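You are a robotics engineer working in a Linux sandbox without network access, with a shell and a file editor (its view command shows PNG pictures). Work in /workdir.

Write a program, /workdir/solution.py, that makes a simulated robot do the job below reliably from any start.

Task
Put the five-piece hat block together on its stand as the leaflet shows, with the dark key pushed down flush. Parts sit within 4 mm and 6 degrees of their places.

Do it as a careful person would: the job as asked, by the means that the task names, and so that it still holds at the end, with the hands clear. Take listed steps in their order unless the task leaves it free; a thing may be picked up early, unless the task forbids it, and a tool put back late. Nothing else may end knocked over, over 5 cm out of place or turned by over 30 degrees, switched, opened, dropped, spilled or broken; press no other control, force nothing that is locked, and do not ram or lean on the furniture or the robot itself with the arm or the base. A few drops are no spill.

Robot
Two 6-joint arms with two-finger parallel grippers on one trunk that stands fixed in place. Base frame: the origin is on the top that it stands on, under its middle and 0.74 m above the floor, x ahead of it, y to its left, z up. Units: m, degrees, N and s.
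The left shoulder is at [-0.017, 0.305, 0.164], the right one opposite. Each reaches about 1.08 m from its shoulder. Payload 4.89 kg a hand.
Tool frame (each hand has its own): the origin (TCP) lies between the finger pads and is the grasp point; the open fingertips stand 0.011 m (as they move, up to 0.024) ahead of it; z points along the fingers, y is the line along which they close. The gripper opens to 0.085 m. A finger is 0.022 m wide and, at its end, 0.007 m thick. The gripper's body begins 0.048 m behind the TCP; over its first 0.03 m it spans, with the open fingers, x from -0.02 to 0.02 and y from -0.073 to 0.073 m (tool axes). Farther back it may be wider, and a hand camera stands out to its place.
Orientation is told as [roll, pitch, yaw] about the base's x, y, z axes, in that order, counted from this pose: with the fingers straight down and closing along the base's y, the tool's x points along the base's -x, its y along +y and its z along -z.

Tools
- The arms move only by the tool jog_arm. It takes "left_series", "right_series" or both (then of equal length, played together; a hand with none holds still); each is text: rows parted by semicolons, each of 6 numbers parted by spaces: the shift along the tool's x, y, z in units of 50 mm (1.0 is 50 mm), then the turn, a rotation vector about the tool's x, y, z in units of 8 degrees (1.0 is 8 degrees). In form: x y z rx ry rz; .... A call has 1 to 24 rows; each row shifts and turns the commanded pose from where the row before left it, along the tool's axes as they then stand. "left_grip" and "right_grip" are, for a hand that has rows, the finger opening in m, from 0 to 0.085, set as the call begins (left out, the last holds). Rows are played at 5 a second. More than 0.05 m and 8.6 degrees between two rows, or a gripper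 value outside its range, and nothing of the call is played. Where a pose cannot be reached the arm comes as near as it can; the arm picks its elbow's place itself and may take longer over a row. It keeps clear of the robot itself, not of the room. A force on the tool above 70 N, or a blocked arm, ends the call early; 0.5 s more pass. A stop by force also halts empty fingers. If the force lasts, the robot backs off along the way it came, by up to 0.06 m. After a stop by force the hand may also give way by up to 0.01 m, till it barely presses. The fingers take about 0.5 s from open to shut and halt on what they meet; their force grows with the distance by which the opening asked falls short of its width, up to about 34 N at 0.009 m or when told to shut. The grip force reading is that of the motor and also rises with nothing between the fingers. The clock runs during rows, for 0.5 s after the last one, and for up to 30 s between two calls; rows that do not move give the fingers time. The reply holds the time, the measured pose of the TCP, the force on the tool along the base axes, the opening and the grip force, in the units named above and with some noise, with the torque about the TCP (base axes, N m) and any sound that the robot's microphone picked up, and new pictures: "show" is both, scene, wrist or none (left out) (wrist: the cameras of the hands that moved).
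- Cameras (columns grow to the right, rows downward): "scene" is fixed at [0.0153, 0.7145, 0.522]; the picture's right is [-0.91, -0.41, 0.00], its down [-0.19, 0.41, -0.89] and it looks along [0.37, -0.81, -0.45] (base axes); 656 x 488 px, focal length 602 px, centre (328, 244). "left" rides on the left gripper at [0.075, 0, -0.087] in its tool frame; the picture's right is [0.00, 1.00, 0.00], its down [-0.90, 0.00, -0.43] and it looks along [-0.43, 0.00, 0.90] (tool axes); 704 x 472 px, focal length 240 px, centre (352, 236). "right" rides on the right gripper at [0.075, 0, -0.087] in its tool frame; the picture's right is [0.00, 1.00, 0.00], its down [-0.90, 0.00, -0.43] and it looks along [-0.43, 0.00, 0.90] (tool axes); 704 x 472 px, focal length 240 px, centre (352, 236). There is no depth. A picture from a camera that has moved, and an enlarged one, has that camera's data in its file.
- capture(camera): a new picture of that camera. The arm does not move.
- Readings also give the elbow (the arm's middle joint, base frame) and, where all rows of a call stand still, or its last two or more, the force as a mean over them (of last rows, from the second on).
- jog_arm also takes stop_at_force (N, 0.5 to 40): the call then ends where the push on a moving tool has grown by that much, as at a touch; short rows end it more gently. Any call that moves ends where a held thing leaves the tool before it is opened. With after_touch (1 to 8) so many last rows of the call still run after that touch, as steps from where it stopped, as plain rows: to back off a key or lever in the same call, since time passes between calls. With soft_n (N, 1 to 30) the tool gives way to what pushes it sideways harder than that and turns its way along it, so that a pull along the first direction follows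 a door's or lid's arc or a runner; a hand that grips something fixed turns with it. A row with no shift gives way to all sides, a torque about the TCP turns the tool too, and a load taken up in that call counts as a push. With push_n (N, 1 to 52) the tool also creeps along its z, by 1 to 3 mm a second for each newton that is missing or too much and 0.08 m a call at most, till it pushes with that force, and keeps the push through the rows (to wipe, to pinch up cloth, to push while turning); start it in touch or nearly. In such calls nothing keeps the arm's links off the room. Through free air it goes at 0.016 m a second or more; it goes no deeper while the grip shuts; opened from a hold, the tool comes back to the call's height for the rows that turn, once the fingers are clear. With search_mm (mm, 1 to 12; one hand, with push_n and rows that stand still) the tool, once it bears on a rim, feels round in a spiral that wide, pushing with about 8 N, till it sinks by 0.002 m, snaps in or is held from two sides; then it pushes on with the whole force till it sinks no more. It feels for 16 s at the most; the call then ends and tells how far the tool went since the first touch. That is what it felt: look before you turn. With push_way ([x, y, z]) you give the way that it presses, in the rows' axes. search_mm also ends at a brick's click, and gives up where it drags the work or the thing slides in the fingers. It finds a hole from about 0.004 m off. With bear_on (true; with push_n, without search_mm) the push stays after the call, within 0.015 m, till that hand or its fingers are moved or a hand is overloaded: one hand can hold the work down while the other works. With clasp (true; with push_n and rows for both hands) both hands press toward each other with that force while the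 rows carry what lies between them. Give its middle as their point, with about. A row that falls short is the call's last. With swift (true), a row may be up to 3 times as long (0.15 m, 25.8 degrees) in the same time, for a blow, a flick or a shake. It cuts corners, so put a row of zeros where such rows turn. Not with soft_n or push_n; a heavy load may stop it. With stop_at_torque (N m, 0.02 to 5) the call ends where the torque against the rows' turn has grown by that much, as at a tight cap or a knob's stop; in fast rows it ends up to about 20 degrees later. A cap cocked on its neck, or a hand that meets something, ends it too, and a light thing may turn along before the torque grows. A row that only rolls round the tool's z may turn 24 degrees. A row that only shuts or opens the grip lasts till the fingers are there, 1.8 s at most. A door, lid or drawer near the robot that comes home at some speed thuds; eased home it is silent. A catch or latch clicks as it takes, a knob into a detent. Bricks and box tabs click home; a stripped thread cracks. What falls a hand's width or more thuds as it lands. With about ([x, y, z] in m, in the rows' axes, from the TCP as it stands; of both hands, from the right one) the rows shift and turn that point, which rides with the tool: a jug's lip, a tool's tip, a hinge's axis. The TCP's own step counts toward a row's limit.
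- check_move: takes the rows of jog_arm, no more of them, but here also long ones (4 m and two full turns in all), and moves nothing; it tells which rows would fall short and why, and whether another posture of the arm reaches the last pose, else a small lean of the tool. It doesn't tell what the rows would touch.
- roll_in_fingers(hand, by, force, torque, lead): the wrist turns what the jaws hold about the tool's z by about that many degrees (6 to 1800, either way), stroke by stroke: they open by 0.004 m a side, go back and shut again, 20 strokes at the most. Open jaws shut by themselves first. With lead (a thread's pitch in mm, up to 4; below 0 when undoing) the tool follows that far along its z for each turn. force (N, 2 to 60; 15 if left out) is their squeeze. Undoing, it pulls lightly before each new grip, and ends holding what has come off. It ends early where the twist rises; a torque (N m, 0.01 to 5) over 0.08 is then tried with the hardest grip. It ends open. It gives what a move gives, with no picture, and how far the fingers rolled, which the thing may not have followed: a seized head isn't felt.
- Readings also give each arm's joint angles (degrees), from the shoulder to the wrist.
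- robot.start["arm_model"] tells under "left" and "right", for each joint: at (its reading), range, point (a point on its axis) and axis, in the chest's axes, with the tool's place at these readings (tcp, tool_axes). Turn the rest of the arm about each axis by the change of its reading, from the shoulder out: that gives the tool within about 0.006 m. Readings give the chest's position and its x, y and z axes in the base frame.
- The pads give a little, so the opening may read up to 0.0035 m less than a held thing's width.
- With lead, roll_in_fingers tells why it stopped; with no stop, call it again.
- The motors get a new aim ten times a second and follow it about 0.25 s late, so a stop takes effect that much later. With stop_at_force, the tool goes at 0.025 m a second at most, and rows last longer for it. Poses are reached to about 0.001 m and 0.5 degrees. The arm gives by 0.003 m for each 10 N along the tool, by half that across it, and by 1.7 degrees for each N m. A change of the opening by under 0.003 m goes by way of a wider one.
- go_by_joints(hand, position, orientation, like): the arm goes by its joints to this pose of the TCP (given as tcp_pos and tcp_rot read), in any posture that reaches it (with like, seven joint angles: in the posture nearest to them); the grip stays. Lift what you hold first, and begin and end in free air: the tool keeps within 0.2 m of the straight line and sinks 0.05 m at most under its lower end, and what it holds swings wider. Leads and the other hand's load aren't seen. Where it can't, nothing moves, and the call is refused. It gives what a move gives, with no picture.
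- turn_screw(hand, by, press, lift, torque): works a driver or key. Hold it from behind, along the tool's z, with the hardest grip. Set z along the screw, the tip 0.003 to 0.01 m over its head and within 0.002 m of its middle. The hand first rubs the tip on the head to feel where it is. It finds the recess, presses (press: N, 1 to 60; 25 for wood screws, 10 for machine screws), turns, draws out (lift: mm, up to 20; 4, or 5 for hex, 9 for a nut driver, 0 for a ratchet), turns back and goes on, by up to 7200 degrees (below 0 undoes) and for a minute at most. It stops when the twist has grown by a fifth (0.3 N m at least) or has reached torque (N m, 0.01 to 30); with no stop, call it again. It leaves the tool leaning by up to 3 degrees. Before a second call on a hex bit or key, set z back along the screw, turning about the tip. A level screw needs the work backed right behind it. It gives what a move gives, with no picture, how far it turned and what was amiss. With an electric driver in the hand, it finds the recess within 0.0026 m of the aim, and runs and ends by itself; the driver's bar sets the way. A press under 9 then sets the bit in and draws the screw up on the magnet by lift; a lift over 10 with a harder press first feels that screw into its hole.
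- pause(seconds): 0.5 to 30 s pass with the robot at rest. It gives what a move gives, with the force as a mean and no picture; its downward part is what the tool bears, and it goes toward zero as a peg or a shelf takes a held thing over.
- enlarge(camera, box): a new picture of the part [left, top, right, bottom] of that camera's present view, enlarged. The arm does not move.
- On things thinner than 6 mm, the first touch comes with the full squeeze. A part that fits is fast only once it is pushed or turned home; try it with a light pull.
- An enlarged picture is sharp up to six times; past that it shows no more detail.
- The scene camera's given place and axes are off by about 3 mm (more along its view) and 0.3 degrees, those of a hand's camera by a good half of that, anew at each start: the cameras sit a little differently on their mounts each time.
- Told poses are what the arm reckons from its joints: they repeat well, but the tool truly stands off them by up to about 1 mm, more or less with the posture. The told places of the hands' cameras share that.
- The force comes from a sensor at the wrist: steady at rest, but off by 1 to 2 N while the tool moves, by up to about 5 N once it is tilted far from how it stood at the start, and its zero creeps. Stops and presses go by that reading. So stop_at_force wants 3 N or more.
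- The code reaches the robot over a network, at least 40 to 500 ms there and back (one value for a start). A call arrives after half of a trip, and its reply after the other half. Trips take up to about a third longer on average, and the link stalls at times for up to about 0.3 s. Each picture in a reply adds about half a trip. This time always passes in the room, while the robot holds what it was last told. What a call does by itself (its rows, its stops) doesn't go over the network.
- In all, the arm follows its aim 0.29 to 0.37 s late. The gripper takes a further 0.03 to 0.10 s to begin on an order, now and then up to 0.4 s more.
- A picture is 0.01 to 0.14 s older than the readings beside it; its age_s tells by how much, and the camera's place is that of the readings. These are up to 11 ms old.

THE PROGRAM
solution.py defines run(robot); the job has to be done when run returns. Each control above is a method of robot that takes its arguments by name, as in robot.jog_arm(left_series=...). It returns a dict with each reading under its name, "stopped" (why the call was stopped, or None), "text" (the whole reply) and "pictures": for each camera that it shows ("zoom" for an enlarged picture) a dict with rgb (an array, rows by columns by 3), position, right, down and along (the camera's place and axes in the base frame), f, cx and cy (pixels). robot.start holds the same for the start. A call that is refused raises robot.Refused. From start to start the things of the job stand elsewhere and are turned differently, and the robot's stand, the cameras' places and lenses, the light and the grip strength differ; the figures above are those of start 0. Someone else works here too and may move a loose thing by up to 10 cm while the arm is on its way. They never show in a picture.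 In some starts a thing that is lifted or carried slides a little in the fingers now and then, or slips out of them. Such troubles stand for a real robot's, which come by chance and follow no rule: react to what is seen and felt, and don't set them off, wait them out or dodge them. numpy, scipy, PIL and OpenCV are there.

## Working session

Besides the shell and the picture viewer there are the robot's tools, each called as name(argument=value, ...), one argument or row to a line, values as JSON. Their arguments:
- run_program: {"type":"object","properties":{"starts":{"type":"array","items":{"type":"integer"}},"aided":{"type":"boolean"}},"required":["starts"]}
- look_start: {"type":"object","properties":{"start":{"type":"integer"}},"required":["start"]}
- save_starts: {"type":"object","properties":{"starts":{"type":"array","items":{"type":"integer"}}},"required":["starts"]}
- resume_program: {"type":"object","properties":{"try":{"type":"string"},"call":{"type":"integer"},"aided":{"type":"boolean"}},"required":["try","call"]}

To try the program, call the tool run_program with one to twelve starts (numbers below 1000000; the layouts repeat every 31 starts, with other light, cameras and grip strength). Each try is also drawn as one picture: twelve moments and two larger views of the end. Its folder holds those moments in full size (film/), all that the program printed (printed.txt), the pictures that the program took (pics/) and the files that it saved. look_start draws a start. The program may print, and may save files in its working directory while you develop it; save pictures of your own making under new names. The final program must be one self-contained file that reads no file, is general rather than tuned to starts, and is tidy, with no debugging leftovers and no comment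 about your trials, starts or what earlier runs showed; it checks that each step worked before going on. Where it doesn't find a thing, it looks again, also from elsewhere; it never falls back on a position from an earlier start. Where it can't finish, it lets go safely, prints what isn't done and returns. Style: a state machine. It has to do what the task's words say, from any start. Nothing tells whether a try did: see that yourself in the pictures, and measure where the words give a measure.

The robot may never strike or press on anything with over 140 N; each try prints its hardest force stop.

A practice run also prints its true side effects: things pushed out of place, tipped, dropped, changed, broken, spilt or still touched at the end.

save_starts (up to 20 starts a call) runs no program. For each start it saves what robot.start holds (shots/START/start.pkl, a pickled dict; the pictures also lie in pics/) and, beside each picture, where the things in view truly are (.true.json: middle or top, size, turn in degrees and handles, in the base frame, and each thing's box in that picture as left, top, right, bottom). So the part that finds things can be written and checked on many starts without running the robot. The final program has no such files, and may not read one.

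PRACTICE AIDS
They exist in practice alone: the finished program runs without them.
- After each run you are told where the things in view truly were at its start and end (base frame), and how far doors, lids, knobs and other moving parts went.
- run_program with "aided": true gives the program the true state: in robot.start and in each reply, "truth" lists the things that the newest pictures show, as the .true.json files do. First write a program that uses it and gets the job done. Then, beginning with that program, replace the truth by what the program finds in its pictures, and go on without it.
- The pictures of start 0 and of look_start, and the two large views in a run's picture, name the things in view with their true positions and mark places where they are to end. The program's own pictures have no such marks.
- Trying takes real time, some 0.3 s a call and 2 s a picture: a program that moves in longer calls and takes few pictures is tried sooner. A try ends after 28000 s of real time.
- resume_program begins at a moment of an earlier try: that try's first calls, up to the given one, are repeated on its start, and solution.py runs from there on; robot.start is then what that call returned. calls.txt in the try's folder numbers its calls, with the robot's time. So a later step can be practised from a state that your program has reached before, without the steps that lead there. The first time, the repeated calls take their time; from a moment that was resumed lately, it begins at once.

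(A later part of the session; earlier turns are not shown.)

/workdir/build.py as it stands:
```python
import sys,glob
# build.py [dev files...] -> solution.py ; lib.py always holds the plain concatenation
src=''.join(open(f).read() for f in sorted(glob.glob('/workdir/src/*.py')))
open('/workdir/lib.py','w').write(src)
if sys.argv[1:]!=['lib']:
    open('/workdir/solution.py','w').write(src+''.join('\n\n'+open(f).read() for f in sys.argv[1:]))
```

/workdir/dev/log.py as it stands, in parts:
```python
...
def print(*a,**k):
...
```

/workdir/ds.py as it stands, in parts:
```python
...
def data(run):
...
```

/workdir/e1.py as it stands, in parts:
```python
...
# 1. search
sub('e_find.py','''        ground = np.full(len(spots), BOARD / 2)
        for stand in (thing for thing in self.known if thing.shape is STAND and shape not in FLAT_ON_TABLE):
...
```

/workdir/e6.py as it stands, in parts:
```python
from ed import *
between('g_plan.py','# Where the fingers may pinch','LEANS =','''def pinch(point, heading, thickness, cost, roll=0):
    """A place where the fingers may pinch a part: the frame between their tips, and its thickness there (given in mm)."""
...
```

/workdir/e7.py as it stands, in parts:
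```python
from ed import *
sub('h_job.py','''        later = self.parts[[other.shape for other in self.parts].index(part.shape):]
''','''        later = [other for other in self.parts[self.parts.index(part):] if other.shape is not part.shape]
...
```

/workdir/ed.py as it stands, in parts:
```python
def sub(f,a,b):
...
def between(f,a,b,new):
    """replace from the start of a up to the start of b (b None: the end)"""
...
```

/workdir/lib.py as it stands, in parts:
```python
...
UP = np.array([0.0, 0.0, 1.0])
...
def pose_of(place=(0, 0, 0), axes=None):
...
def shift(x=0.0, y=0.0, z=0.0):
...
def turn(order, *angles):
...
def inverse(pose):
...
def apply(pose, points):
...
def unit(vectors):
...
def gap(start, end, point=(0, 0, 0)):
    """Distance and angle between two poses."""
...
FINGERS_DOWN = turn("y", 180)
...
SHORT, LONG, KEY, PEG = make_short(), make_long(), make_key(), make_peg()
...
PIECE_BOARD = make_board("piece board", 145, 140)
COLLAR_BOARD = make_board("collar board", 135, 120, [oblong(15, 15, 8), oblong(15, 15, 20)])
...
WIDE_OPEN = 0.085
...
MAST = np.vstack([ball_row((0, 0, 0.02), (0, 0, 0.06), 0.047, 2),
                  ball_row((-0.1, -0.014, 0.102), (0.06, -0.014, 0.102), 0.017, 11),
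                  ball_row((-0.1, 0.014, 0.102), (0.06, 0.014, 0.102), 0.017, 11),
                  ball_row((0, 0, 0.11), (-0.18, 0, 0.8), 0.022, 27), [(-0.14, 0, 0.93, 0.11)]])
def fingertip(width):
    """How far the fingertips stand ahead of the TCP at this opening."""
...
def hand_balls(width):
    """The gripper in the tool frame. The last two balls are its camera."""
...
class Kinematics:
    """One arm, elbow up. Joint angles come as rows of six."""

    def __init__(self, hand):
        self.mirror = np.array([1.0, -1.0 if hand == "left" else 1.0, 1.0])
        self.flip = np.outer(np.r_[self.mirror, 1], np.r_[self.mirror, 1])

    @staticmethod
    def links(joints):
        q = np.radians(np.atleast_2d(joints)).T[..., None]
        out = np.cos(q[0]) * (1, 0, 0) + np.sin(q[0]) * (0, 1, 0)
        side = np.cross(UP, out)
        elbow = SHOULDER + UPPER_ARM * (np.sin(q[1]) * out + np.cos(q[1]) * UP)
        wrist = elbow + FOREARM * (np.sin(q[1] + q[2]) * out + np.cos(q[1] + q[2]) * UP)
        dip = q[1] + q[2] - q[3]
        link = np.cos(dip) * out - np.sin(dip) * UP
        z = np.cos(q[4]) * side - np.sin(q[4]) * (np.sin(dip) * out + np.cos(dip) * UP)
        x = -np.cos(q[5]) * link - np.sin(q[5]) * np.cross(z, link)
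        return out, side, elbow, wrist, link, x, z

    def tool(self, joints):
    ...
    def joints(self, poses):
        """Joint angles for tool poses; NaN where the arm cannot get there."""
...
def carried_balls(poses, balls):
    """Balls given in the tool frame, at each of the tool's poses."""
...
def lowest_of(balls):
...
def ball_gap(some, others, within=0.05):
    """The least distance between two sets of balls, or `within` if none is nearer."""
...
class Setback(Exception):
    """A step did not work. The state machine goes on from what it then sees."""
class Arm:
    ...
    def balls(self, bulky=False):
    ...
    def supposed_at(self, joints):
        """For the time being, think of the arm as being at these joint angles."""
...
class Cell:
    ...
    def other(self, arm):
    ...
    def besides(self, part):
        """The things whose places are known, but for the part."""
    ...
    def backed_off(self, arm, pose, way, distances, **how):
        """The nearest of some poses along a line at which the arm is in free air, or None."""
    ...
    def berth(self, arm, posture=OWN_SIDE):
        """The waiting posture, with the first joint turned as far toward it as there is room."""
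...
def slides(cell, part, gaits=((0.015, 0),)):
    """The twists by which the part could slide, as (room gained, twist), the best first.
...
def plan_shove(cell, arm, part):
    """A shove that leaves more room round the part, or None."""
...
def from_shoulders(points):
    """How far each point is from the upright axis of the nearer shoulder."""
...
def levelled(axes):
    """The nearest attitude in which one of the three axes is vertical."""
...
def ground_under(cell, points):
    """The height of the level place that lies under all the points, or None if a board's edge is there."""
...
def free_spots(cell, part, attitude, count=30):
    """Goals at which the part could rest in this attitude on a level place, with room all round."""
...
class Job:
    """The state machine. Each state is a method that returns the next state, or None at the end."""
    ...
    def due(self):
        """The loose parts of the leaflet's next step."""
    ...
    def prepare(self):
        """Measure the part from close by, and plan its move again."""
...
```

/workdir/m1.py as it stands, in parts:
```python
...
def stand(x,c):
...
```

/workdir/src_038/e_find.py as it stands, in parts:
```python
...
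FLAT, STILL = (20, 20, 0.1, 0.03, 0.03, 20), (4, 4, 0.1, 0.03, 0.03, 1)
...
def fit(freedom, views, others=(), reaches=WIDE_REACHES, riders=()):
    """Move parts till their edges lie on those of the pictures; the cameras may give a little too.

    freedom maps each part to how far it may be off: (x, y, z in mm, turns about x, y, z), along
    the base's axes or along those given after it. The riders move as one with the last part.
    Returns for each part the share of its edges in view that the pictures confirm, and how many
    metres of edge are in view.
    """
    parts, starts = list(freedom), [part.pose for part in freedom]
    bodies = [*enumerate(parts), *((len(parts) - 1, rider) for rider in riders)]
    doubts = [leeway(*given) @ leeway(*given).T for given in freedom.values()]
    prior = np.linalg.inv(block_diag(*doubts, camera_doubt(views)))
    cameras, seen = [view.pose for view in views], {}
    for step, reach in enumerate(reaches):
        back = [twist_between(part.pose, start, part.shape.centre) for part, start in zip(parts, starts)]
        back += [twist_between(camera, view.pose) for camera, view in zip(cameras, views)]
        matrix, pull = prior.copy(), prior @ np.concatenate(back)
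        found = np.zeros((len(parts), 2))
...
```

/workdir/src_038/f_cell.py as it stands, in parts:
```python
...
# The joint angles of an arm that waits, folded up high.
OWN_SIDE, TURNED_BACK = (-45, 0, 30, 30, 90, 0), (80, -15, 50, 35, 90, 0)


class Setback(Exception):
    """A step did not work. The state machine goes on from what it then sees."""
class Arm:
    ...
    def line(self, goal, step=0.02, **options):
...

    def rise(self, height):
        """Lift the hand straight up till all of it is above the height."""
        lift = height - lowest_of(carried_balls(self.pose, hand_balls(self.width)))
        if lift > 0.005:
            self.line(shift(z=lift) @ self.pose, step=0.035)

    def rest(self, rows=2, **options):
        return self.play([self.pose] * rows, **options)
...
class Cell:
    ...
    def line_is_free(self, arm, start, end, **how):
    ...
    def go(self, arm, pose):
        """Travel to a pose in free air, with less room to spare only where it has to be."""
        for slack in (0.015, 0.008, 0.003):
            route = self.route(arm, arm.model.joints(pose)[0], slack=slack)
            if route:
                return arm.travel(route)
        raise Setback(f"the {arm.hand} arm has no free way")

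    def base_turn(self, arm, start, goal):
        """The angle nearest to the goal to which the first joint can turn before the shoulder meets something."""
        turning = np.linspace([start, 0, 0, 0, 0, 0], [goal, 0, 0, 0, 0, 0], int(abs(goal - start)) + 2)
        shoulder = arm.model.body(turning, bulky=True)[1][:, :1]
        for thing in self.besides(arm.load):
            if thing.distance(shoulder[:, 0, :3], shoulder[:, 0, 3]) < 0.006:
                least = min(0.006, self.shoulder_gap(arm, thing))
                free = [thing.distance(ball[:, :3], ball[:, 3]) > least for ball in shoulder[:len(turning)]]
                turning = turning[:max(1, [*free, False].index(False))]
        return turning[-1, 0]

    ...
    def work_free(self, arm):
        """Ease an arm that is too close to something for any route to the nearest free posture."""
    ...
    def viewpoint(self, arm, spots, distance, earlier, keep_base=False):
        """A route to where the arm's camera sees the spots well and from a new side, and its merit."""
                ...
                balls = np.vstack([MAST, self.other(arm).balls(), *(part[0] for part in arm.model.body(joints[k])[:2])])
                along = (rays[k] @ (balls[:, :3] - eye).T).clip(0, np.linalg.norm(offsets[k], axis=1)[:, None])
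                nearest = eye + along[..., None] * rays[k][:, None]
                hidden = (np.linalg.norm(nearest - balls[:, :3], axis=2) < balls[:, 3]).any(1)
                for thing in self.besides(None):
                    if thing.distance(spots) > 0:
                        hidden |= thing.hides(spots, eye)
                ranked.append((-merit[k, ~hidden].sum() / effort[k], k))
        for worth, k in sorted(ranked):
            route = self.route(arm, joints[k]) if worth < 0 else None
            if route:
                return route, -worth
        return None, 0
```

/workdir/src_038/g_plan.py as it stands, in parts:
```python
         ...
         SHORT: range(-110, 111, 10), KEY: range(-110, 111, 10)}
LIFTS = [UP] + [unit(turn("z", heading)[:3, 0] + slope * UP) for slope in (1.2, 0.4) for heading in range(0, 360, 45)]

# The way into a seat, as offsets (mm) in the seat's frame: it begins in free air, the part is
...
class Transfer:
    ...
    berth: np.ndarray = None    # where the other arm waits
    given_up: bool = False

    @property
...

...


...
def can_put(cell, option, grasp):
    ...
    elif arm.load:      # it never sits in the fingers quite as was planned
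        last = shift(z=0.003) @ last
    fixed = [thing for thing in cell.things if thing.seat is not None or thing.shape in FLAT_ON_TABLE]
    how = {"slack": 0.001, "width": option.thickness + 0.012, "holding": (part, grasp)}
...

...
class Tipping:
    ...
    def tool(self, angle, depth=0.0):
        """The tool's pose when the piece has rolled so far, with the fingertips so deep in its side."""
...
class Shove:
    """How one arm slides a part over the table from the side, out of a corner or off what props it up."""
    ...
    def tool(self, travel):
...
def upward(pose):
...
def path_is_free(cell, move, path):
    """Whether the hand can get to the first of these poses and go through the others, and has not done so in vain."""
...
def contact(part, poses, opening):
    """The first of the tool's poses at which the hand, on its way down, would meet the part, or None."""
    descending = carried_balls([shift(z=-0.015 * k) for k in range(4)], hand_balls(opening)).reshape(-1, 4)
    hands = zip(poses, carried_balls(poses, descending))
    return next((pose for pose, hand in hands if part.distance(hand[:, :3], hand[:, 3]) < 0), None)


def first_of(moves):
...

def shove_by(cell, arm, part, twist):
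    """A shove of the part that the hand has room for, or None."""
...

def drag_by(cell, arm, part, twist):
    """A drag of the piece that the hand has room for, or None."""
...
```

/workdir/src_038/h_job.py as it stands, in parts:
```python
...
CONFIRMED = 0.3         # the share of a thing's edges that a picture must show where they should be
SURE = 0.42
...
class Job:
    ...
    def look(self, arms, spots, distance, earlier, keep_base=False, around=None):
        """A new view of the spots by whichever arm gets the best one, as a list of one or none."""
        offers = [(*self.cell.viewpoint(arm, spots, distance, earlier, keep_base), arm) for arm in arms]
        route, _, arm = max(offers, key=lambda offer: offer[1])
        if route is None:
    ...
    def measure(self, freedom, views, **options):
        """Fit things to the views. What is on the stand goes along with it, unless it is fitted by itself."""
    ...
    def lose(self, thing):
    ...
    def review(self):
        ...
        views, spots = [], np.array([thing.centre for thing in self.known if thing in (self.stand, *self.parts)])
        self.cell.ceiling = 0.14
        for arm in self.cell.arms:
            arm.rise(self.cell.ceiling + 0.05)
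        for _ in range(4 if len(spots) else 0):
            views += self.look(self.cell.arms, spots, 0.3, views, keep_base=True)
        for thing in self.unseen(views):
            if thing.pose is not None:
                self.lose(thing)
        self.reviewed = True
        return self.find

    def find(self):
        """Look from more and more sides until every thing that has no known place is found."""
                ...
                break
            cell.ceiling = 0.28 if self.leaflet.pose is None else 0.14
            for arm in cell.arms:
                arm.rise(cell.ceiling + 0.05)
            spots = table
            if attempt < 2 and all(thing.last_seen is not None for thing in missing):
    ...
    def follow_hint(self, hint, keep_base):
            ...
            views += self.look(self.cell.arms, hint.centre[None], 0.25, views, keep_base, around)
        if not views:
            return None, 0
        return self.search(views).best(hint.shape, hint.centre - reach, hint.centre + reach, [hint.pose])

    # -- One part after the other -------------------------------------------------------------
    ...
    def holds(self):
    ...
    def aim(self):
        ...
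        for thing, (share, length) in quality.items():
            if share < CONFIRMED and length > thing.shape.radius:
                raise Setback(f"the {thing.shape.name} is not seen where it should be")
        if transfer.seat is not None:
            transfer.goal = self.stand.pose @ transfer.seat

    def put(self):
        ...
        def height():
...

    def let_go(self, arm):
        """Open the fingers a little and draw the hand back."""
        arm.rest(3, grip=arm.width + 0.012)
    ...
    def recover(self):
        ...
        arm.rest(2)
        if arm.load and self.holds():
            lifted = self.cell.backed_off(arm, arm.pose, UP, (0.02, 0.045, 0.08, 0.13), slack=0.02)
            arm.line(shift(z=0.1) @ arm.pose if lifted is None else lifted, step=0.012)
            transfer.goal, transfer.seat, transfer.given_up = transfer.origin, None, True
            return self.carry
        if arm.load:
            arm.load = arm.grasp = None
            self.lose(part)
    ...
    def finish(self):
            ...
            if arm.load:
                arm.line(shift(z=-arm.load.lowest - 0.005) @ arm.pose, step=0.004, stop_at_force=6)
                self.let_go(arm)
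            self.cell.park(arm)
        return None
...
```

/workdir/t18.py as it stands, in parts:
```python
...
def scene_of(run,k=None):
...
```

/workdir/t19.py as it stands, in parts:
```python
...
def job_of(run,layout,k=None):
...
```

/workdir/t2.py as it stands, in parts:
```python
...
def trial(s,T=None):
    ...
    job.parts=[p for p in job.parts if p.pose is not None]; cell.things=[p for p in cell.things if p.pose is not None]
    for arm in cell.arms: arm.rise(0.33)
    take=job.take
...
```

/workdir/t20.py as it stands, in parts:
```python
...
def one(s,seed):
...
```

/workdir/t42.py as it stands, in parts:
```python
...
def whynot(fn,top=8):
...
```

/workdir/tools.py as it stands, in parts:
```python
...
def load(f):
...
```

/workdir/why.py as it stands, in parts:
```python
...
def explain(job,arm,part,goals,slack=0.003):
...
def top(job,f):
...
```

```bash
cd /workdir && python3 - <<'E'
from ed import *
sub('f_cell.py','''    def rise(self, height):
        """Lift the hand straight up till all of it is above the height."""
        lift = height - lowest_of(carried_balls(self.pose, hand_balls(self.width)))
        if lift > 0.005:
            self.line(shift(z=lift) @ self.pose, step=0.035)

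''','')
sub('f_cell.py','''OWN_SIDE, TURNED_BACK = (-45, 0, 30, 30, 90, 0), (80, -15, 50, 35, 90, 0)
''','''OWN_SIDE, TURNED_BACK = (-45, 0, 30, 30, 90, 0), (80, -15, 50, 35, 90, 0)
SLACKS = (0.015, 0.008, 0.003)      # the room kept on a route; less only where it has to be
LIFTS = [UP] + [unit(turn("z", heading)[:3, 0] + slope * UP) for slope in (1.2, 0.4) for heading in range(0, 360, 45)]
''')
sub('g_plan.py','''LIFTS = [UP] + [unit(turn("z", heading)[:3, 0] + slope * UP) for slope in (1.2, 0.4) for heading in range(0, 360, 45)]
''','')
sub('f_cell.py','''        """Travel to a pose in free air, with less room to spare only where it has to be."""
        for slack in (0.015, 0.008, 0.003):
''','''        """Travel to a pose in free air."""
        for slack in SLACKS:
''')
sub('f_cell.py','''    def base_turn(self, arm, start, goal):
''','''    def keep_above(self, height):
        """Lift the hands above unknown things of this height: straight up, or on a slant where the arm needs it."""
        self.ceiling = 0.0
        for arm in self.arms:
            lift = height + 0.05 - lowest_of(carried_balls(arm.pose, hand_balls(arm.width)))
            if lift > 0.005:
                goals = [pose_of(way * lift / way[2]) @ arm.pose for way in LIFTS]
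                free = (goal for goal in goals if self.line_is_free(arm, arm.pose, goal, slack=0))
                arm.line(next(free, goals[0]), step=0.035)
        self.ceiling = height

    def base_turn(self, arm, start, goal):
''')
sub('f_cell.py','''        for worth, k in sorted(ranked):
            route = self.route(arm, joints[k]) if worth < 0 else None
''','''        for slack, (worth, k) in itertools.product(SLACKS, sorted(ranked)):
            route = self.route(arm, joints[k], slack=slack) if worth < 0 else None
''')
sub('h_job.py','''        self.cell.ceiling = 0.14
        for arm in self.cell.arms:
            arm.rise(self.cell.ceiling + 0.05)
''','''        self.cell.keep_above(0.14)
''')
sub('h_job.py','''            cell.ceiling = 0.28 if self.leaflet.pose is None else 0.14
            for arm in cell.arms:
                arm.rise(cell.ceiling + 0.05)
''','''            cell.keep_above(0.28 if self.leaflet.pose is None else 0.14)
''')
sub('h_job.py','''        offers = [(*self.cell.viewpoint(arm, spots, distance, earlier, keep_base), arm) for arm in arms]
''','''        for arm in arms:
            self.cell.work_free(arm)
        offers = [(*self.cell.viewpoint(arm, spots, distance, earlier, keep_base), arm) for arm in arms]
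''')
E
grep -n "rise(" *.py dev/*.py src/*.py | grep -v '^lib\|^solution' | cut -c1-120; sed -i 's/for arm in cell.arms: arm.rise(0.33)/cell.keep_above(0.28)/' t2.py; python3 build.py lib
cat > t43.py <<'E'
from t42 import *
import why
F=data('038_start213')[1]; print(len(F))
T=scene_of('038_start213',len(F)-1)
for p in T: print(p.shape.name,(p.centre*1000).round())
E
python3 t43.py; ./lg.sh 038_start213 | grep -v '^ play\|^ plan' | tail -32 | cut -c1-150
```

```text
drops.py:11:    for arm in cell.arms: arm.rise(0.33)
e2.py:2:between('h_job.py','    def confirm(self, views):','    def rise(self','''    def unseen(self, views):
e4.py:14:            if path_is_free(cell, shove, [*shove.rise(-0.012)[::-1], *map(shove.tool, np.linspace(0, distance, 
e4.py:29:    def rise(self, travel):
e4.py:40:''','''        arm.play(shove.rise(max(travel - 0.02, -0.012)))
t2.py:32:    for arm in cell.arms: arm.rise(0.33)
37
leaflet [588.  77. 134.]
stand [319.  60.  15.]
long piece [ 379. -140.   64.]
long piece [ 394. -398.   62.]
piece board [ 349. -236.    4.]
collar board [348. 335.   4.]
collar [319.  60.  36.]
short piece [256.  52.  86.]
key [ 148. -291.   33.]
peg [319.  59.  30.]
short piece [124.  15.  22.]
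== prepare real 850s cpu 59s
 fit#33 [43, 44, 45]
 short q0.29/1.27 (130.5 -115.7 25.4|-89.2 2.5 20.9) d [-0.5 -1.4 2.2] [-0. 2.5 -0. ]
!! The short piece is not where it was.
== find real 894s cpu 60s
 search short piece 4 (87.7 -60.2 22.4|-89.9 0.1 22.8) [125. 15. 22.] m0.66 1.1s
 at call 277
== choose real 945s cpu 64s
!! There is no way to take the short piece.
== look_again real 963s cpu 82s
 fit#34 [50, 51, 52]
 short q0.86/1.35 (87.7 -60.5 20.9|-90.1 -0.8 23.0) d [-0.3 -0.2 -0.7] [ 0.2 -0.9 0.2]
== find real 1025s cpu 83s
 at call 292
== choose real 1025s cpu 83s
!! There is no way to take the short piece.
== look_again real 1043s cpu 101s
 fit#35 [53, 54, 55]
 short q0.90/1.39 (87.6 -60.2 21.6|-90.0 -0.1 22.6) d [0.3 0.2 0. ] [-0.3 0.7 -0.3]
== find real 1099s cpu 102s
 at call 307
== choose real 1099s cpu 102s
!! There is no way to take the short piece.
== look_again real 1116s cpu 119s
 fit#36 [56, 57, 58]
 short q0.90/1.44 (87.4 -60.2 22.5|-90.1 0.0 22.6) d [-0.2 -0.1 0.7] [-0. 0.1 0. ]
== find real 1173s cpu 120s
 at call 323
== choose real 1173s cpu 120s
!! There is no way to take the short piece.
== finish real 1190s cpu 137s
!! Not done, still to be put in place: short piece, long piece, long piece, key.
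```

```bash
cd /workdir && sed -i 's/for arm in cell.arms: arm.rise(0.33)/cell.keep_above(0.28)/' drops.py && cat > t43.py <<'E'
from t42 import *
import why
job=job_of('038_start213',27,36); cell=job.cell; part=job.due[0]; print(part.centre)
why.top(job,'v/m.png')
S=slides(cell,part); print(len(S)); [print(round(g,3),(t*1000).round()) for g,t in S[:12]]
for arm in cell.arms:
    with arm.supposed_at(cell.berth(arm)),cell.other(arm).supposed_at(cell.berth(cell.other(arm))):
        t=time.time(); print(arm.hand,whynot(lambda:plan_shove(cell,arm,part)),time.time()-t)
        why.explain(job,arm,part,free_spots(cell,part,levelled(part.pose[:3,:3])))
E
python3 t43.py
```

```text
[0.12436938 0.01477158 0.02236721]
33
0.033 [-52. 125.   0.   0.   0.   0.]
0.031 [-46. 111.   0.   0.   0.   0.]
0.022 [ 29. -69.   0.   0.   0.   0.]
0.042 [ 19. 149.   0.   0.   0.   0.]
0.022 [-40.  97.   0.   0.   0.   0.]
0.035 [ 17. 134.   0.   0.   0.   0.]
0.032 [ 15. 119.   0.   0.   0.   0.]
0.013 [ 23. -55.   0.   0.   0.   0.]
0.015 [-35.  83.   0.   0.   0.   0.]
0.016 [ 40. -97.   0.   0.   0.   0.]
0.006 [ 17. -42.   0.   0.   0.   0.]
0.009 [-29.  69.   0.   0.   0.   0.]
      100 ('path_is_free', 'shove_by', 'if ball_gap(ends, fixed) < spare + 0.005 or (part and ball_g', '')
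      36 ('path_is_free', 'shove_by', 'if not arm.model.allows(joints).all():', '')
left None 1.1686201095581055
   left short piece 233 options
       11 ('take', '', 'if ball_gap(ends, fixed) < spare + 0.005 or (par', '')
      136 ('path_is_free', 'shove_by', 'if ball_gap(ends, fixed) < spare + 0.005 or (part and ball_g', '')
right None 1.3987085819244385
   right short piece 783 options
       28 ('take', '', 'if ball_gap(ends, fixed) < spare + 0.005 or (par', '')
       6 ('take', '', 'if lowest_of(ends) < self.ceiling + slack or low', '')
       4 ('take', '', 'if ball_gap(np.concatenate([upper, outer], 1).re', '')
       1 ('take', 'backed_off', 'if ball_gap(np.concatenate([upper, outer], 1).re', '')
       1 ('take', 'line_is_free', 'if ball_gap(ends, fixed) < spare + 0.005 or (par', '')
```

View /workdir/v/m.png

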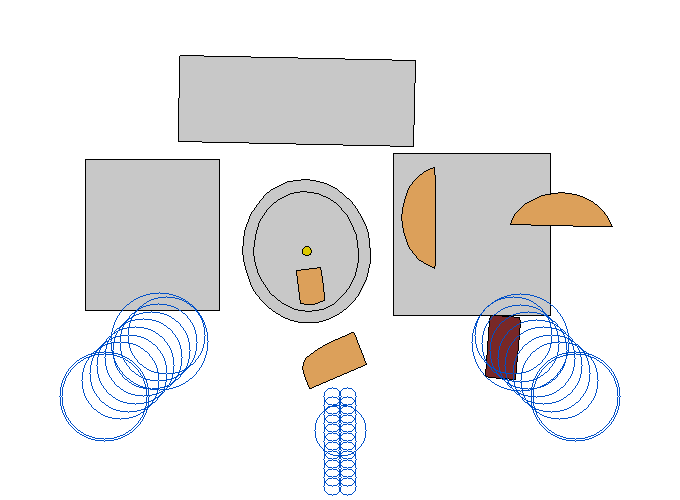

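```bash
cd /workdir && python3 - <<'E'
from ed import *
sub('g_plan.py','''    descending = carried_balls([shift(z=-0.015 * k) for k in range(4)], hand_balls(opening)).reshape(-1, 4)
    hands = zip(poses, carried_balls(poses, descending))
    return next((pose for pose, hand in hands if part.distance(hand[:, :3], hand[:, 3]) < 0), None)
''','''    above = [inverse(poses[0]) @ shift(z=0.015 * k) @ poses[0] for k in range(4)]
    hands = zip(poses, carried_balls(poses, carried_balls(above, hand_balls(opening)).reshape(-1, 4)))
    return next((pose for pose, hand in hands if part.distance(hand[:, :3], hand[:, 3]) < 0), None)
''')
between('g_plan.py','def shove_by(','def drag_by(','''def shove_by(cell, arm, part, twist, lean, swivel):
    """A shove of the part that the hand has room for, or None.

    lean: how far the hand trails behind its fingertips; swivel: 0 for fingers side by side, 90 for one behind the other.
    """
    way, distance = unit(twist[:3]), np.linalg.norm(twist[:3])
    heights = (0.005,) if part.shape is PEG else (0.016, 0.034, 0.054)
    openings = (0,) if swivel or part.shape is PEG else (WIDE_OPEN, 0.03, 0) if part.shape is LONG else (0.03, 0)
    ahead = pose_of(part.centre * (1, 1, 0), np.stack([way, np.cross(UP, way), UP], 1))
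    for height, opening, side in itertools.product(heights, openings, (180, 0)):
        hand = turn("zy", swivel + side, -lean) @ FINGERS_DOWN @ shift(z=-fingertip(opening))
        line = [ahead @ shift(-back, 0, part.lowest + height) @ hand for back in np.arange(0.14, 0, -0.002)]
        touch = contact(part, line, opening)
        if touch is not None:
            shove = Shove(arm, part, way, distance, opening, touch)
            stroke = map(shove.tool, np.linspace(0, distance, 12))
            path = [*upward(shove.tool(-0.012))[::-1], *stroke, *upward(shove.tool(distance - 0.02))]
            if path_is_free(cell, shove, path):
                return shove
    return None


def plan_shove(cell, arm, part):
    """A shove that leaves more room round the part, or None."""
    twists = [twist for gain, twist in slides(cell, part) if gain > 0.005]
    return first_of(shove_by(cell, arm, part, twist, lean, swivel)
                    for lean, swivel in ((0, 0), (0, 90), (30, 0), (30, 90), (55, 0)) for twist in twists[:40])


''')
sub('g_plan.py','''        last = shift(z=0.003) @ last
    fixed''','''        last = shift(z=0.008) @ last
    fixed''')
sub('g_plan.py','''    given_up: bool = False
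''','''    given_up: int = 0           # how often a setback has sent the part back
''')
sub('h_job.py','''        if arm.load and self.holds():
            lifted = self.cell.backed_off(arm, arm.pose, UP, (0.02, 0.045, 0.08, 0.13), slack=0.02)
            arm.line(shift(z=0.1) @ arm.pose if lifted is None else lifted, step=0.012)
            transfer.goal, transfer.seat, transfer.given_up = transfer.origin, None, True
            return self.carry
        if arm.load:
''','''        if arm.load and self.holds() and transfer.given_up < 3:
            lifted = self.cell.backed_off(arm, arm.pose, UP, (0.02, 0.045, 0.08, 0.13), slack=0.02)
            arm.line(shift(z=0.1) @ arm.pose if lifted is None else lifted, step=0.012)
            transfer.goal, transfer.seat = transfer.origin, None
            transfer.given_up += 1
            return self.carry
        if arm.load:
            if self.holds():
                self.lower_to_touch(arm)
''')
sub('h_job.py','''                arm.line(shift(z=-arm.load.lowest - 0.005) @ arm.pose, step=0.004, stop_at_force=6)
                self.let_go(arm)
''','''                self.lower_to_touch(arm)
                self.let_go(arm)
''')
sub('h_job.py','''    def let_go(self, arm):
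''','''    @staticmethod
    def lower_to_touch(arm):
        arm.line(shift(z=-arm.load.lowest - 0.005) @ arm.pose, step=0.004, stop_at_force=6)

    def let_go(self, arm):
''')
sub('h_job.py','''            if thing.pose is not None:
                self.lose(thing)
        self.reviewed = True
''','''            if thing.pose is not None:
                self.lose(thing)
        if self.stand.pose is not None and self.measure({self.stand: (FLAT,)}, views)[self.stand][0] < SURE:
            self.lose(self.stand)
        self.reviewed = True
''')
sub('h_job.py','''            if share < CONFIRMED and length > thing.shape.radius:
                raise Setback(f"the {thing.shape.name} is not seen where it should be")
        if transfer.seat is not None:
            transfer.goal = self.stand.pose @ transfer.seat
''','''            if share < (CONFIRMED if thing is part else SURE) and length > thing.shape.radius:
                raise Setback(f"the {thing.shape.name} is not seen where it should be")
        if transfer.seat is not None:
            if gap(transfer.goal, self.stand.pose @ transfer.seat)[0] > 0.007:
                raise Setback("the stand has shifted")
            transfer.goal = self.stand.pose @ transfer.seat
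''')
sub('e_find.py','''    parts, starts = list(freedom), [part.pose for part in freedom]
    bodies''','''    if not views:
        return dict.fromkeys(freedom, (0.0, 0.0))
    parts, starts = list(freedom), [part.pose for part in freedom]
    bodies''')
E
python3 build.py lib; python3 t43.py 2>&1 | tail -18; cat t20.py
```

```text
        -4.79842607e-02],
       [-1.22464680e-16,  0.00000000e+00, -1.00000000e+00,
         5.88986194e-02],
       [ 0.00000000e+00,  0.00000000e+00,  0.00000000e+00,
         1.00000000e+00]]), hover=array([[ 9.22880042e-01,  3.85087559e-01, -1.13020209e-16,
         1.55176383e-01],
       [ 3.85087559e-01, -9.22880042e-01, -4.71596246e-17,
        -5.90588212e-02],
       [-1.22464680e-16,  0.00000000e+00, -1.00000000e+00,
         1.28898619e-01],
       [ 0.00000000e+00,  0.00000000e+00,  0.00000000e+00,
         1.00000000e+00]]), berth=None) 1.6075530052185059
   right short piece 792 options
       28 ('take', '', 'if ball_gap(ends, fixed) < spare + 0.005 or (par', '')
       6 ('take', '', 'if lowest_of(ends) < self.ceiling + slack or low', '')
       4 ('take', '', 'if ball_gap(np.concatenate([upper, outer], 1).re', '')
       1 ('take', 'backed_off', 'if ball_gap(np.concatenate([upper, outer], 1).re', '')
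       1 ('take', 'line_is_free', 'if ball_gap(ends, fixed) < spare + 0.005 or (par', '')
# offline state machine with measurement noise
from t2 import *
import t2
def noisy(p,rng,mm,deg):
    tw=np.r_[rng.normal(size=3)*mm*MM,np.radians(rng.normal(size=3)*deg*(.5,.5,1))]
    if p.shape in FLAT_ON_TABLE: tw[2:5]=0; tw[5]*=.4
    return nudged(p.pose,tw,p.centre)
def one(s,seed):
    rng=np.random.default_rng(seed*100+s); T=scene(s); true={}
    for p in T:
        t=p.pose; p.pose=noisy(p,rng,1.6,1.0); true[p.pose.tobytes()]=t
    def fit(freedom,*a,**k):
        for p in freedom:
            if freedom[p][0] is FREE:
                c=[t for t in true.values() if p.like(Part(p.shape,t),0.012,180) and gap(t,p.pose,p.shape.centre)[0]<0.012]
                if c and p.shape is not PEG: p.pose=c[0]
                p.pose=noisy(p,rng,0.9,0.4)
        return {p:(0.8,1.0) for p in freedom}
    lib.fit=fit
    init=Cell.__init__
    def ini(self,robot): init(self,robot); self.random=np.random.default_rng(seed)
    Cell.__init__=ini
    print('seed',seed,end=' '); trial(s,T); Cell.__init__=init
if __name__=='__main__':
    for seed in eval(sys.argv[1]):
        for s in eval(sys.argv[2]): one(s,seed)
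```

```bash
cd /workdir && cat > t44.py <<'E'
# offline: somebody moves the part that is about to be taken (or the stand) by 3..10 cm
from t20 import *
import t20
def fuzz(s,seed):
    rng=np.random.default_rng(seed*1000+s); prepare=Job.prepare; n=[0]; when=set(rng.choice(8,3,replace=False))
    def prep(job):
        n[0]+=1
        if n[0]-1 in when:
            th=job.stand if rng.random()<0.2 else job.transfer.part
            if th.seat is None:
              for _ in range(200):
                a,r=rng.uniform(0,6.28),rng.uniform(0.04,0.1); D=shift(r*np.cos(a),r*np.sin(a)); P=D@th.pose
                skin=apply(P,th.shape.skin); g=ground_under(job.cell,skin[skin[:,2]<skin[:,2].min()+0.012])
                if g is None or (th is job.stand and g): continue
                P=shift(z=g-skin[:,2].min())@P; skin=apply(P,th.shape.skin); riders=job.seated if th is job.stand else []
                if min(o.distance(skin) for o in job.cell.besides(th) if o not in riders and o.shape is not PIECE_BOARD and not (o.shape is COLLAR_BOARD and th is not job.stand))<0.005: continue
                if any(COLLAR_BOARD.solids[-1].distance(apply(inverse(o.pose),skin)).min()<0.004 for o in job.known if o.shape is COLLAR_BOARD): continue
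                if np.hypot(*skin[:,:2].T).min()<0.085 or from_shoulders(skin).min()<0.1 or np.abs(skin[:,1]).max()>0.55 or skin[:,0].min()<-0.05: continue
                if ball_gap(np.pad(skin,((0,0),(0,1))),np.vstack([MAST,*(a.balls(True) for a in job.cell.arms)]))<0.005: continue
                th.pose=P
                for p in riders: p.pose=P@p.seat
                lib.print('MOVED',th.shape.name[:5],(th.centre*1000).round()[:2]); return job.choose
        return prepare(job)
    Job.prepare=prep
    try: one(s,seed)
    finally: Job.prepare=prepare
if __name__=='__main__':
    for seed in eval(sys.argv[1]):
        for s in eval(sys.argv[2]): fuzz(s,seed)
E
python3 build.py dev/log.py; timeout 500 python3 t44.py "[1]" "[27,6]" 2>&1 | tail -5 & timeout 500 python3 t44.py "[1]" "[20,4]" 2>&1 | tail -5; wait
```

```text
seed 1 27 [MOVED stand [287.  92.]] peg:l1 col:l1 [MOVED stand [327.  34.]] sho:r1 sho:r~4 sho:r*11 [MOVED short [ 635. -299.]] sho:r1 lon:r1 lon:r2 key:l~4 key:l*10 key:r1 26s 395 calls
seed 1 6 peg:l3 col:l2 [MOVED short [ 394. -264.]] [MOVED short [ 396. -221.]] sho:r0 sho:r1 lon:r2 drag drag tip:r lon:r2 key:r1 12s 304 calls
seed 1 20 peg:l12 col:l1 sho:r1 sho:r1 [MOVED long  [ 357. -333.]] [MOVED long  [ 364. -287.]] [MOVED long  [ 304. -155.]] lon:r5 key:r*6 lon:r1 key:r1 26s 293 calls
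seed 1 4 [MOVED peg [112. 109.]] peg:l1 col:l2 sho:l0 [MOVED stand [243. -10.]] key:l*7 sho:l1 [MOVED long  [ 322. -331.]] lon:r1 lon:r2 key:r0 68s 293 calls
```

```bash
cd /workdir && cp lib.py /tmp/lib_fuzz.py && (nohup python3 t44.py "[2,3]" "range(31)" > v/fuzz_a.txt 2>&1 &) ; sleep 1; tail -3 solution.py | cut -c1-100
```

```text
def _cal(r,b,self,views): say('  mounts',*[(twist_between(np.eye(4),a.mount)*np.repeat([1000,57.3],3
_wrap(Job,'calibrate',_cal)
```

run_program(
  starts=[192,213,206,210,223,237,241,244,219,224,226,230],
)

```text
start 192: the program ran to its end; ended at 1394 s after 697 calls; force stops 0; side effects: none; picture: runs/039_start192/film.png
truly, at the start (base frame, m): hat block stand middle [0.295, 0.11, 0.015], turned -90.0 degrees; oval block collar middle [0.281, 0.376, 0.02], turned -86.0 degrees; brass block peg middle [0.281, 0.376, 0.032], turned -86.0 degrees; long block piece middle [0.174, -0.206, 0.063], turned 168.0 degrees; short block piece middle [0.482, -0.239, 0.055], turned -98.0 degrees; long block piece middle [0.346, -0.416, 0.029], turned -175.0 degrees; short block piece middle [0.301, -0.196, 0.063], turned 152.0 degrees; hat block leaflet middle [0.558, 0.083, 0.133], turned -90.0 degrees; block piece board middle [0.3, -0.185, 0.004], turned -90.0 degrees; collar board middle [0.281, 0.376, 0.01], turned -86.0 degrees
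truly, at the end (base frame, m): hat block stand middle [0.295, 0.11, 0.015], turned -90.0 degrees; oval block collar middle [0.295, 0.11, 0.036], turned -90.0 degrees; long block piece middle [0.295, 0.058, 0.085], turned -90.0 degrees; long block piece middle [0.294, 0.162, 0.085], turned 91.0 degrees; short block piece middle [0.358, 0.11, 0.085], turned -90.0 degrees; dark block key middle [0.295, 0.111, 0.085], turned 91.0 degrees
The hat block is together.

start 213: the program ran to its end; ended at 1465 s after 799 calls; force stops 0; side effects: none; picture: runs/039_start213/film.png
truly, at the start (base frame, m): hat block stand middle [0.319, 0.059, 0.015], turned -83.0 degrees; oval block collar middle [0.35, 0.335, 0.02], turned -90.0 degrees; brass block peg middle [0.35, 0.335, 0.032], turned -90.0 degrees; long block piece middle [0.395, -0.398, 0.061], turned -1.0 degrees; short block piece middle [0.138, -0.105, 0.022], turned 68.0 degrees; long block piece middle [0.38, -0.14, 0.063], turned 90.0 degrees; short block piece middle [0.37, -0.24, 0.063], turned -36.0 degrees; dark block key middle [0.149, -0.29, 0.032], turned -95.0 degrees; block piece board middle [0.35, -0.235, 0.004], turned -90.0 degrees; hat block leaflet middle [0.609, 0.077, 0.133], turned -91.0 degrees; collar board middle [0.35, 0.335, 0.01], turned -90.0 degrees
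truly, at the end (base frame, m): hat block stand middle [0.319, 0.059, 0.015], turned -83.0 degrees; oval block collar middle [0.319, 0.06, 0.036], turned -81.0 degrees; long block piece middle [0.325, 0.009, 0.085], turned -82.0 degrees; short block piece middle [0.382, 0.068, 0.085], turned -83.0 degrees; long block piece middle [0.312, 0.111, 0.085], turned 98.0 degrees; short block piece middle [0.256, 0.051, 0.085], turned 98.0 degrees; dark block key middle [0.319, 0.06, 0.085], turned -83.0 degrees
Setback: the peg slipped out
The peg is not where it was.
Setback: the long piece met something above its place
Setback: the long piece slipped out
The long piece is not where it was.
The hat block is together.

start 206: the program ran to its end; ended at 746 s after 442 calls; force stops 0; side effects: none; picture: runs/039_start206/film.png
truly, at the start (base frame, m): hat block stand middle [0.358, 0.062, 0.015], turned -88.0 degrees; oval block collar middle [0.327, 0.343, 0.02], turned -97.0 degrees; brass block peg middle [0.349, 0.196, 0.017], turned 160.0 degrees; long block piece middle [0.303, -0.37, 0.063], turned -65.0 degrees; short block piece middle [0.457, -0.347, 0.063], turned -6.0 degrees; long block piece middle [0.273, -0.115, 0.063], turned 98.0 degrees; short block piece middle [0.455, -0.224, 0.063], turned -65.0 degrees; dark block key middle [0.333, -0.221, 0.063], turned 157.0 degrees; hat block leaflet middle [0.6, 0.06, 0.133], turned -90.0 degrees; collar board middle [0.327, 0.343, 0.01], turned -97.0 degrees; block piece board middle [0.343, -0.238, 0.004], turned -91.0 degrees
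truly, at the end (base frame, m): hat block stand middle [0.358, 0.062, 0.015], turned -88.0 degrees; oval block collar middle [0.358, 0.062, 0.036], turned -88.0 degrees; brass block peg middle [0.358, 0.062, 0.03], turned 138.0 degrees; long block piece middle [0.359, 0.011, 0.085], turned -89.0 degrees; short block piece middle [0.295, 0.061, 0.085], turned 92.0 degrees; long block piece middle [0.357, 0.113, 0.085], turned 91.0 degrees; short block piece middle [0.421, 0.063, 0.085], turned -89.0 degrees; dark block key middle [0.358, 0.062, 0.085], turned -89.0 degrees
The hat block is together.

start 210: the program ran to its end; ended at 954 s after 523 calls; force stops 0; side effects: none; picture: runs/039_start210/film.png
truly, at the start (base frame, m): hat block stand middle [0.345, 0.01, 0.015], turned -90.0 degrees; oval block collar middle [0.319, 0.346, 0.02], turned 160.0 degrees; brass block peg middle [0.292, 0.143, 0.008], turned 171.0 degrees; long block piece middle [0.384, -0.364, 0.063], turned -1.0 degrees; short block piece middle [0.563, -0.299, 0.055], turned 171.0 degrees; long block piece middle [0.362, -0.173, 0.063], turned 89.0 degrees; short block piece middle [0.302, -0.287, 0.063], turned -78.0 degrees; dark block key middle [0.194, -0.182, 0.063], turned -117.0 degrees; hat block leaflet middle [0.604, 0.034, 0.133], turned -91.0 degrees; block piece board middle [0.33, -0.267, 0.004], turned -91.0 degrees; collar board middle [0.337, 0.288, 0.01], turned -97.0 degrees
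truly, at the end (base frame, m): hat block stand middle [0.345, 0.01, 0.015], turned -90.0 degrees; oval block collar middle [0.345, 0.01, 0.036], turned 88.0 degrees; brass block peg middle [0.344, 0.01, 0.03], turned 4.0 degrees; long block piece middle [0.345, -0.042, 0.085], turned -90.0 degrees; short block piece middle [0.282, 0.01, 0.085], turned 90.0 degrees; long block piece middle [0.344, 0.061, 0.085], turned 90.0 degrees; short block piece middle [0.408, 0.01, 0.085], turned -89.0 degrees; dark block key middle [0.345, 0.01, 0.085], turned -90.0 degrees
Setback: the long piece slipped out
The long piece is not where it was.
The hat block is together.

start 223: the program ran to its end; ended at 1209 s after 657 calls; force stops 0; side effects: none; picture: runs/039_start223/film.png
truly, at the start (base frame, m): hat block stand middle [0.295, 0.11, 0.015], turned -90.0 degrees; oval block collar middle [0.281, 0.376, 0.02], turned -86.0 degrees; brass block peg middle [0.281, 0.376, 0.032], turned -86.0 degrees; short block piece middle [0.482, -0.239, 0.055], turned -98.0 degrees; long block piece middle [0.346, -0.416, 0.029], turned -175.0 degrees; short block piece middle [0.301, -0.196, 0.063], turned 152.0 degrees; dark block key middle [0.106, -0.02, 0.055], turned 151.0 degrees; hat block leaflet middle [0.558, 0.083, 0.133], turned -90.0 degrees; block piece board middle [0.3, -0.185, 0.004], turned -90.0 degrees
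truly, at the end (base frame, m): hat block stand middle [0.295, 0.11, 0.015], turned -90.0 degrees; oval block collar middle [0.295, 0.11, 0.036], turned -90.0 degrees; long block piece middle [0.295, 0.058, 0.085], turned -90.0 degrees; short block piece middle [0.232, 0.11, 0.085], turned 90.0 degrees; long block piece middle [0.295, 0.161, 0.085], turned 90.0 degrees; short block piece middle [0.359, 0.11, 0.085], turned -90.0 degrees; dark block key middle [0.295, 0.111, 0.085], turned 90.0 degrees
The hat block is together.

start 237: the program ran to its end; ended at 778 s after 463 calls; force stops 0; side effects: none; picture: runs/039_start237/film.png
truly, at the start (base frame, m): hat block stand middle [0.358, 0.062, 0.015], turned -88.0 degrees; oval block collar middle [0.327, 0.343, 0.02], turned -97.0 degrees; brass block peg middle [0.349, 0.196, 0.017], turned 160.0 degrees; long block piece middle [0.303, -0.37, 0.063], turned -65.0 degrees; short block piece middle [0.457, -0.347, 0.063], turned -6.0 degrees; long block piece middle [0.273, -0.115, 0.063], turned 98.0 degrees; short block piece middle [0.455, -0.224, 0.063], turned -65.0 degrees; dark block key middle [0.333, -0.221, 0.063], turned 157.0 degrees; hat block leaflet middle [0.6, 0.06, 0.133], turned -90.0 degrees; block piece board middle [0.343, -0.238, 0.004], turned -91.0 degrees; collar board middle [0.327, 0.343, 0.01], turned -97.0 degrees
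truly, at the end (base frame, m): hat block stand middle [0.358, 0.062, 0.015], turned -88.0 degrees; oval block collar middle [0.358, 0.062, 0.036], turned -89.0 degrees; brass block peg middle [0.358, 0.062, 0.03], turned 138.0 degrees; long block piece middle [0.359, 0.011, 0.085], turned -88.0 degrees; short block piece middle [0.294, 0.06, 0.085], turned 91.0 degrees; long block piece middle [0.356, 0.114, 0.085], turned 92.0 degrees; short block piece middle [0.421, 0.064, 0.085], turned -89.0 degrees; dark block key middle [0.357, 0.062, 0.085], turned -89.0 degrees
The hat block is together.

start 241: the program ran to its end; ended at 943 s after 466 calls; force stops 0; side effects: none; picture: runs/039_start241/film.png
truly, at the start (base frame, m): hat block stand middle [0.345, 0.01, 0.015], turned -90.0 degrees; oval block collar middle [0.319, 0.346, 0.02], turned 160.0 degrees; brass block peg middle [0.292, 0.143, 0.008], turned 171.0 degrees; long block piece middle [0.384, -0.364, 0.063], turned -1.0 degrees; short block piece middle [0.563, -0.299, 0.055], turned 171.0 degrees; long block piece middle [0.362, -0.173, 0.063], turned 89.0 degrees; short block piece middle [0.302, -0.287, 0.063], turned -78.0 degrees; dark block key middle [0.194, -0.182, 0.063], turned -117.0 degrees; hat block leaflet middle [0.604, 0.034, 0.133], turned -91.0 degrees; block piece board middle [0.33, -0.267, 0.004], turned -91.0 degrees; collar board middle [0.337, 0.288, 0.01], turned -97.0 degrees
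truly, at the end (base frame, m): hat block stand middle [0.345, 0.01, 0.015], turned -90.0 degrees; oval block collar middle [0.345, 0.01, 0.036], turned 90.0 degrees; brass block peg middle [0.345, 0.01, 0.03], turned 3.0 degrees; long block piece middle [0.345, -0.042, 0.085], turned -89.0 degrees; short block piece middle [0.281, 0.01, 0.085], turned 90.0 degrees; long block piece middle [0.345, 0.061, 0.085], turned 90.0 degrees; short block piece middle [0.409, 0.011, 0.085], turned -90.0 degrees; dark block key middle [0.345, 0.01, 0.085], turned -90.0 degrees
The hat block is together.

start 244: the program ran to its end; ended at 1312 s after 594 calls; force stops 0; side effects: none; picture: runs/039_start244/film.png
truly, at the start (base frame, m): hat block stand middle [0.319, 0.059, 0.015], turned -83.0 degrees; oval block collar middle [0.35, 0.335, 0.02], turned -90.0 degrees; brass block peg middle [0.35, 0.335, 0.032], turned -90.0 degrees; long block piece middle [0.395, -0.398, 0.061], turned -1.0 degrees; short block piece middle [0.138, -0.105, 0.022], turned 68.0 degrees; long block piece middle [0.38, -0.14, 0.063], turned 90.0 degrees; short block piece middle [0.37, -0.24, 0.063], turned -36.0 degrees; dark block key middle [0.149, -0.29, 0.032], turned -95.0 degrees; hat block leaflet middle [0.609, 0.077, 0.133], turned -91.0 degrees; block piece board middle [0.35, -0.235, 0.004], turned -90.0 degrees; collar board middle [0.35, 0.335, 0.01], turned -90.0 degrees
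truly, at the end (base frame, m): hat block stand middle [0.319, 0.059, 0.015], turned -83.0 degrees; oval block collar middle [0.319, 0.06, 0.036], turned -82.0 degrees; long block piece middle [0.326, 0.009, 0.085], turned -82.0 degrees; short block piece middle [0.256, 0.052, 0.085], turned 98.0 degrees; long block piece middle [0.312, 0.111, 0.085], turned 98.0 degrees; short block piece middle [0.381, 0.068, 0.085], turned -83.0 degrees; dark block key middle [0.319, 0.059, 0.085], turned -83.0 degrees
Setback: the right arm was stopped on its way: stopped in row 8 (right hand): the held thing left the tool; the commanded pose is now the measured one
The key is not where it was.
The hat block is together.

start 219: the program ran to its end; ended at 1039 s after 602 calls; force stops 0; side effects: none; picture: runs/039_start219/film.png
truly, at the start (base frame, m): hat block stand middle [0.352, 0.064, 0.015], turned -92.0 degrees; oval block collar middle [0.36, 0.396, 0.02], turned -89.0 degrees; brass block peg middle [0.362, 0.219, 0.032], turned 166.0 degrees; long block piece middle [0.335, -0.336, 0.063], turned 88.0 degrees; short block piece middle [0.372, -0.253, 0.063], turned 104.0 degrees; long block piece middle [0.237, -0.144, 0.063], turned 90.0 degrees; short block piece middle [0.432, -0.113, 0.063], turned -2.0 degrees; dark block key middle [0.097, 0.032, 0.032], turned 174.0 degrees; hat block leaflet middle [0.6, 0.06, 0.133], turned -90.0 degrees; block piece board middle [0.35, -0.235, 0.004], turned -90.0 degrees; collar board middle [0.345, 0.336, 0.01], turned -91.0 degrees
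truly, at the end (base frame, m): hat block stand middle [0.353, 0.064, 0.015], turned -92.0 degrees; oval block collar middle [0.353, 0.064, 0.036], turned -91.0 degrees; long block piece middle [0.352, 0.012, 0.085], turned -91.0 degrees; short block piece middle [0.289, 0.065, 0.085], turned 88.0 degrees; long block piece middle [0.355, 0.115, 0.085], turned 88.0 degrees; short block piece middle [0.416, 0.062, 0.085], turned -92.0 degrees; dark block key middle [0.353, 0.063, 0.085], turned -92.0 degrees
Setback: the right arm was stopped on its way: stopped in row 12 (right hand): the held thing left the tool; the commanded pose is now the measured one
The short piece is not where it was.
Setback: the right arm was stopped on its way: stopped in row 1 (right hand): the held thing left the tool; the commanded pose is now the measured one
The short piece is not where it was.
The hat block is together.

start 224: the program ran to its end; ended at 844 s after 490 calls; force stops 0; side effects: none; picture: runs/039_start224/film.png
truly, at the start (base frame, m): hat block stand middle [0.352, 0.053, 0.015], turned -91.0 degrees; oval block collar middle [0.35, 0.335, 0.02], turned -90.0 degrees; brass block peg middle [0.342, 0.197, 0.024], turned 128.0 degrees; long block piece middle [0.474, -0.25, 0.063], turned 75.0 degrees; short block piece middle [0.339, -0.233, 0.063], turned -152.0 degrees; long block piece middle [0.38, -0.14, 0.063], turned 90.0 degrees; short block piece middle [0.23, -0.151, 0.063], turned -93.0 degrees; dark block key middle [0.23, -0.243, 0.04], turned -55.0 degrees; hat block leaflet middle [0.6, 0.06, 0.133], turned -90.0 degrees; block piece board middle [0.35, -0.235, 0.004], turned -90.0 degrees; collar board middle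 [0.35, 0.335, 0.01], turned -90.0 degrees
truly, at the end (base frame, m): hat block stand middle [0.352, 0.054, 0.015], turned -91.0 degrees; oval block collar middle [0.352, 0.054, 0.036], turned -90.0 degrees; brass block peg middle [0.352, 0.054, 0.03], turned 100.0 degrees; long block piece middle [0.351, 0.003, 0.085], turned -90.0 degrees; short block piece middle [0.415, 0.053, 0.085], turned -91.0 degrees; long block piece middle [0.352, 0.105, 0.085], turned 89.0 degrees; short block piece middle [0.288, 0.054, 0.085], turned 89.0 degrees; dark block key middle [0.352, 0.054, 0.085], turned -91.0 degrees
Setback: the left arm was stopped on its way: stopped in row 8 (left hand): the held thing left the tool; the commanded pose is now the measured one
The collar is not where it was.
The hat block is together.

start 226: the program ran to its end; ended at 848 s after 455 calls; force stops 0; side effects: none; picture: runs/039_start226/film.png
truly, at the start (base frame, m): hat block stand middle [0.356, 0.044, 0.015], turned -90.0 degrees; oval block collar middle [0.345, 0.336, 0.02], turned -93.0 degrees; brass block peg middle [0.303, 0.189, 0.008], turned -3.0 degrees; long block piece middle [0.326, -0.406, 0.06], turned -31.0 degrees; short block piece middle [0.575, -0.268, 0.055], turned -101.0 degrees; long block piece middle [0.38, -0.14, 0.063], turned 90.0 degrees; short block piece middle [0.148, -0.087, 0.055], turned -120.0 degrees; dark block key middle [0.384, -0.247, 0.063], turned -91.0 degrees; hat block leaflet middle [0.61, 0.047, 0.133], turned -90.0 degrees; collar board middle [0.345, 0.336, 0.01], turned -93.0 degrees; block piece board middle [0.35, -0.235, 0.004], turned -90.0 degrees
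truly, at the end (base frame, m): hat block stand middle [0.362, 0.044, 0.015], turned -90.0 degrees; oval block collar middle [0.361, 0.044, 0.036], turned -91.0 degrees; brass block peg middle [0.362, 0.043, 0.03], turned 4.0 degrees; long block piece middle [0.361, -0.008, 0.085], turned -90.0 degrees; short block piece middle [0.425, 0.045, 0.085], turned -90.0 degrees; long block piece middle [0.361, 0.095, 0.085], turned 90.0 degrees; short block piece middle [0.298, 0.045, 0.085], turned 90.0 degrees; dark block key middle [0.361, 0.044, 0.085], turned -89.0 degrees
The hat block is together.

start 230: the program ran to its end; ended at 931 s after 556 calls; force stops 0; side effects: none; picture: runs/039_start230/film.png
truly, at the start (base frame, m): hat block stand middle [0.279, 0.006, 0.015], turned -95.0 degrees; oval block collar middle [0.276, 0.278, 0.02], turned -96.0 degrees; brass block peg middle [0.276, 0.278, 0.032], turned -96.0 degrees; long block piece middle [0.373, -0.449, 0.061], turned 55.0 degrees; short block piece middle [0.391, -0.223, 0.063], turned -126.0 degrees; long block piece middle [0.297, -0.253, 0.063], turned -7.0 degrees; short block piece middle [0.21, -0.352, 0.063], turned 162.0 degrees; dark block key middle [0.093, -0.13, 0.027], turned -147.0 degrees; hat block leaflet middle [0.559, -0.017, 0.133], turned -89.0 degrees; block piece board middle [0.3, -0.285, 0.004], turned -90.0 degrees
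truly, at the end (base frame, m): hat block stand middle [0.279, 0.006, 0.015], turned -95.0 degrees; oval block collar middle [0.279, 0.006, 0.036], turned -93.0 degrees; brass block peg middle [0.279, 0.005, 0.03], turned -168.0 degrees; long block piece middle [0.274, -0.046, 0.085], turned -95.0 degrees; short block piece middle [0.342, 0.0, 0.085], turned -95.0 degrees; long block piece middle [0.284, 0.058, 0.085], turned 84.0 degrees; short block piece middle [0.216, 0.011, 0.085], turned 85.0 degrees; dark block key middle [0.279, 0.005, 0.085], turned 86.0 degrees
Setback: the right arm was stopped on its way: stopped in row 11 (right hand): the held thing left the tool; the commanded pose is now the measured one
The short piece is not where it was.
The hat block is together.
```

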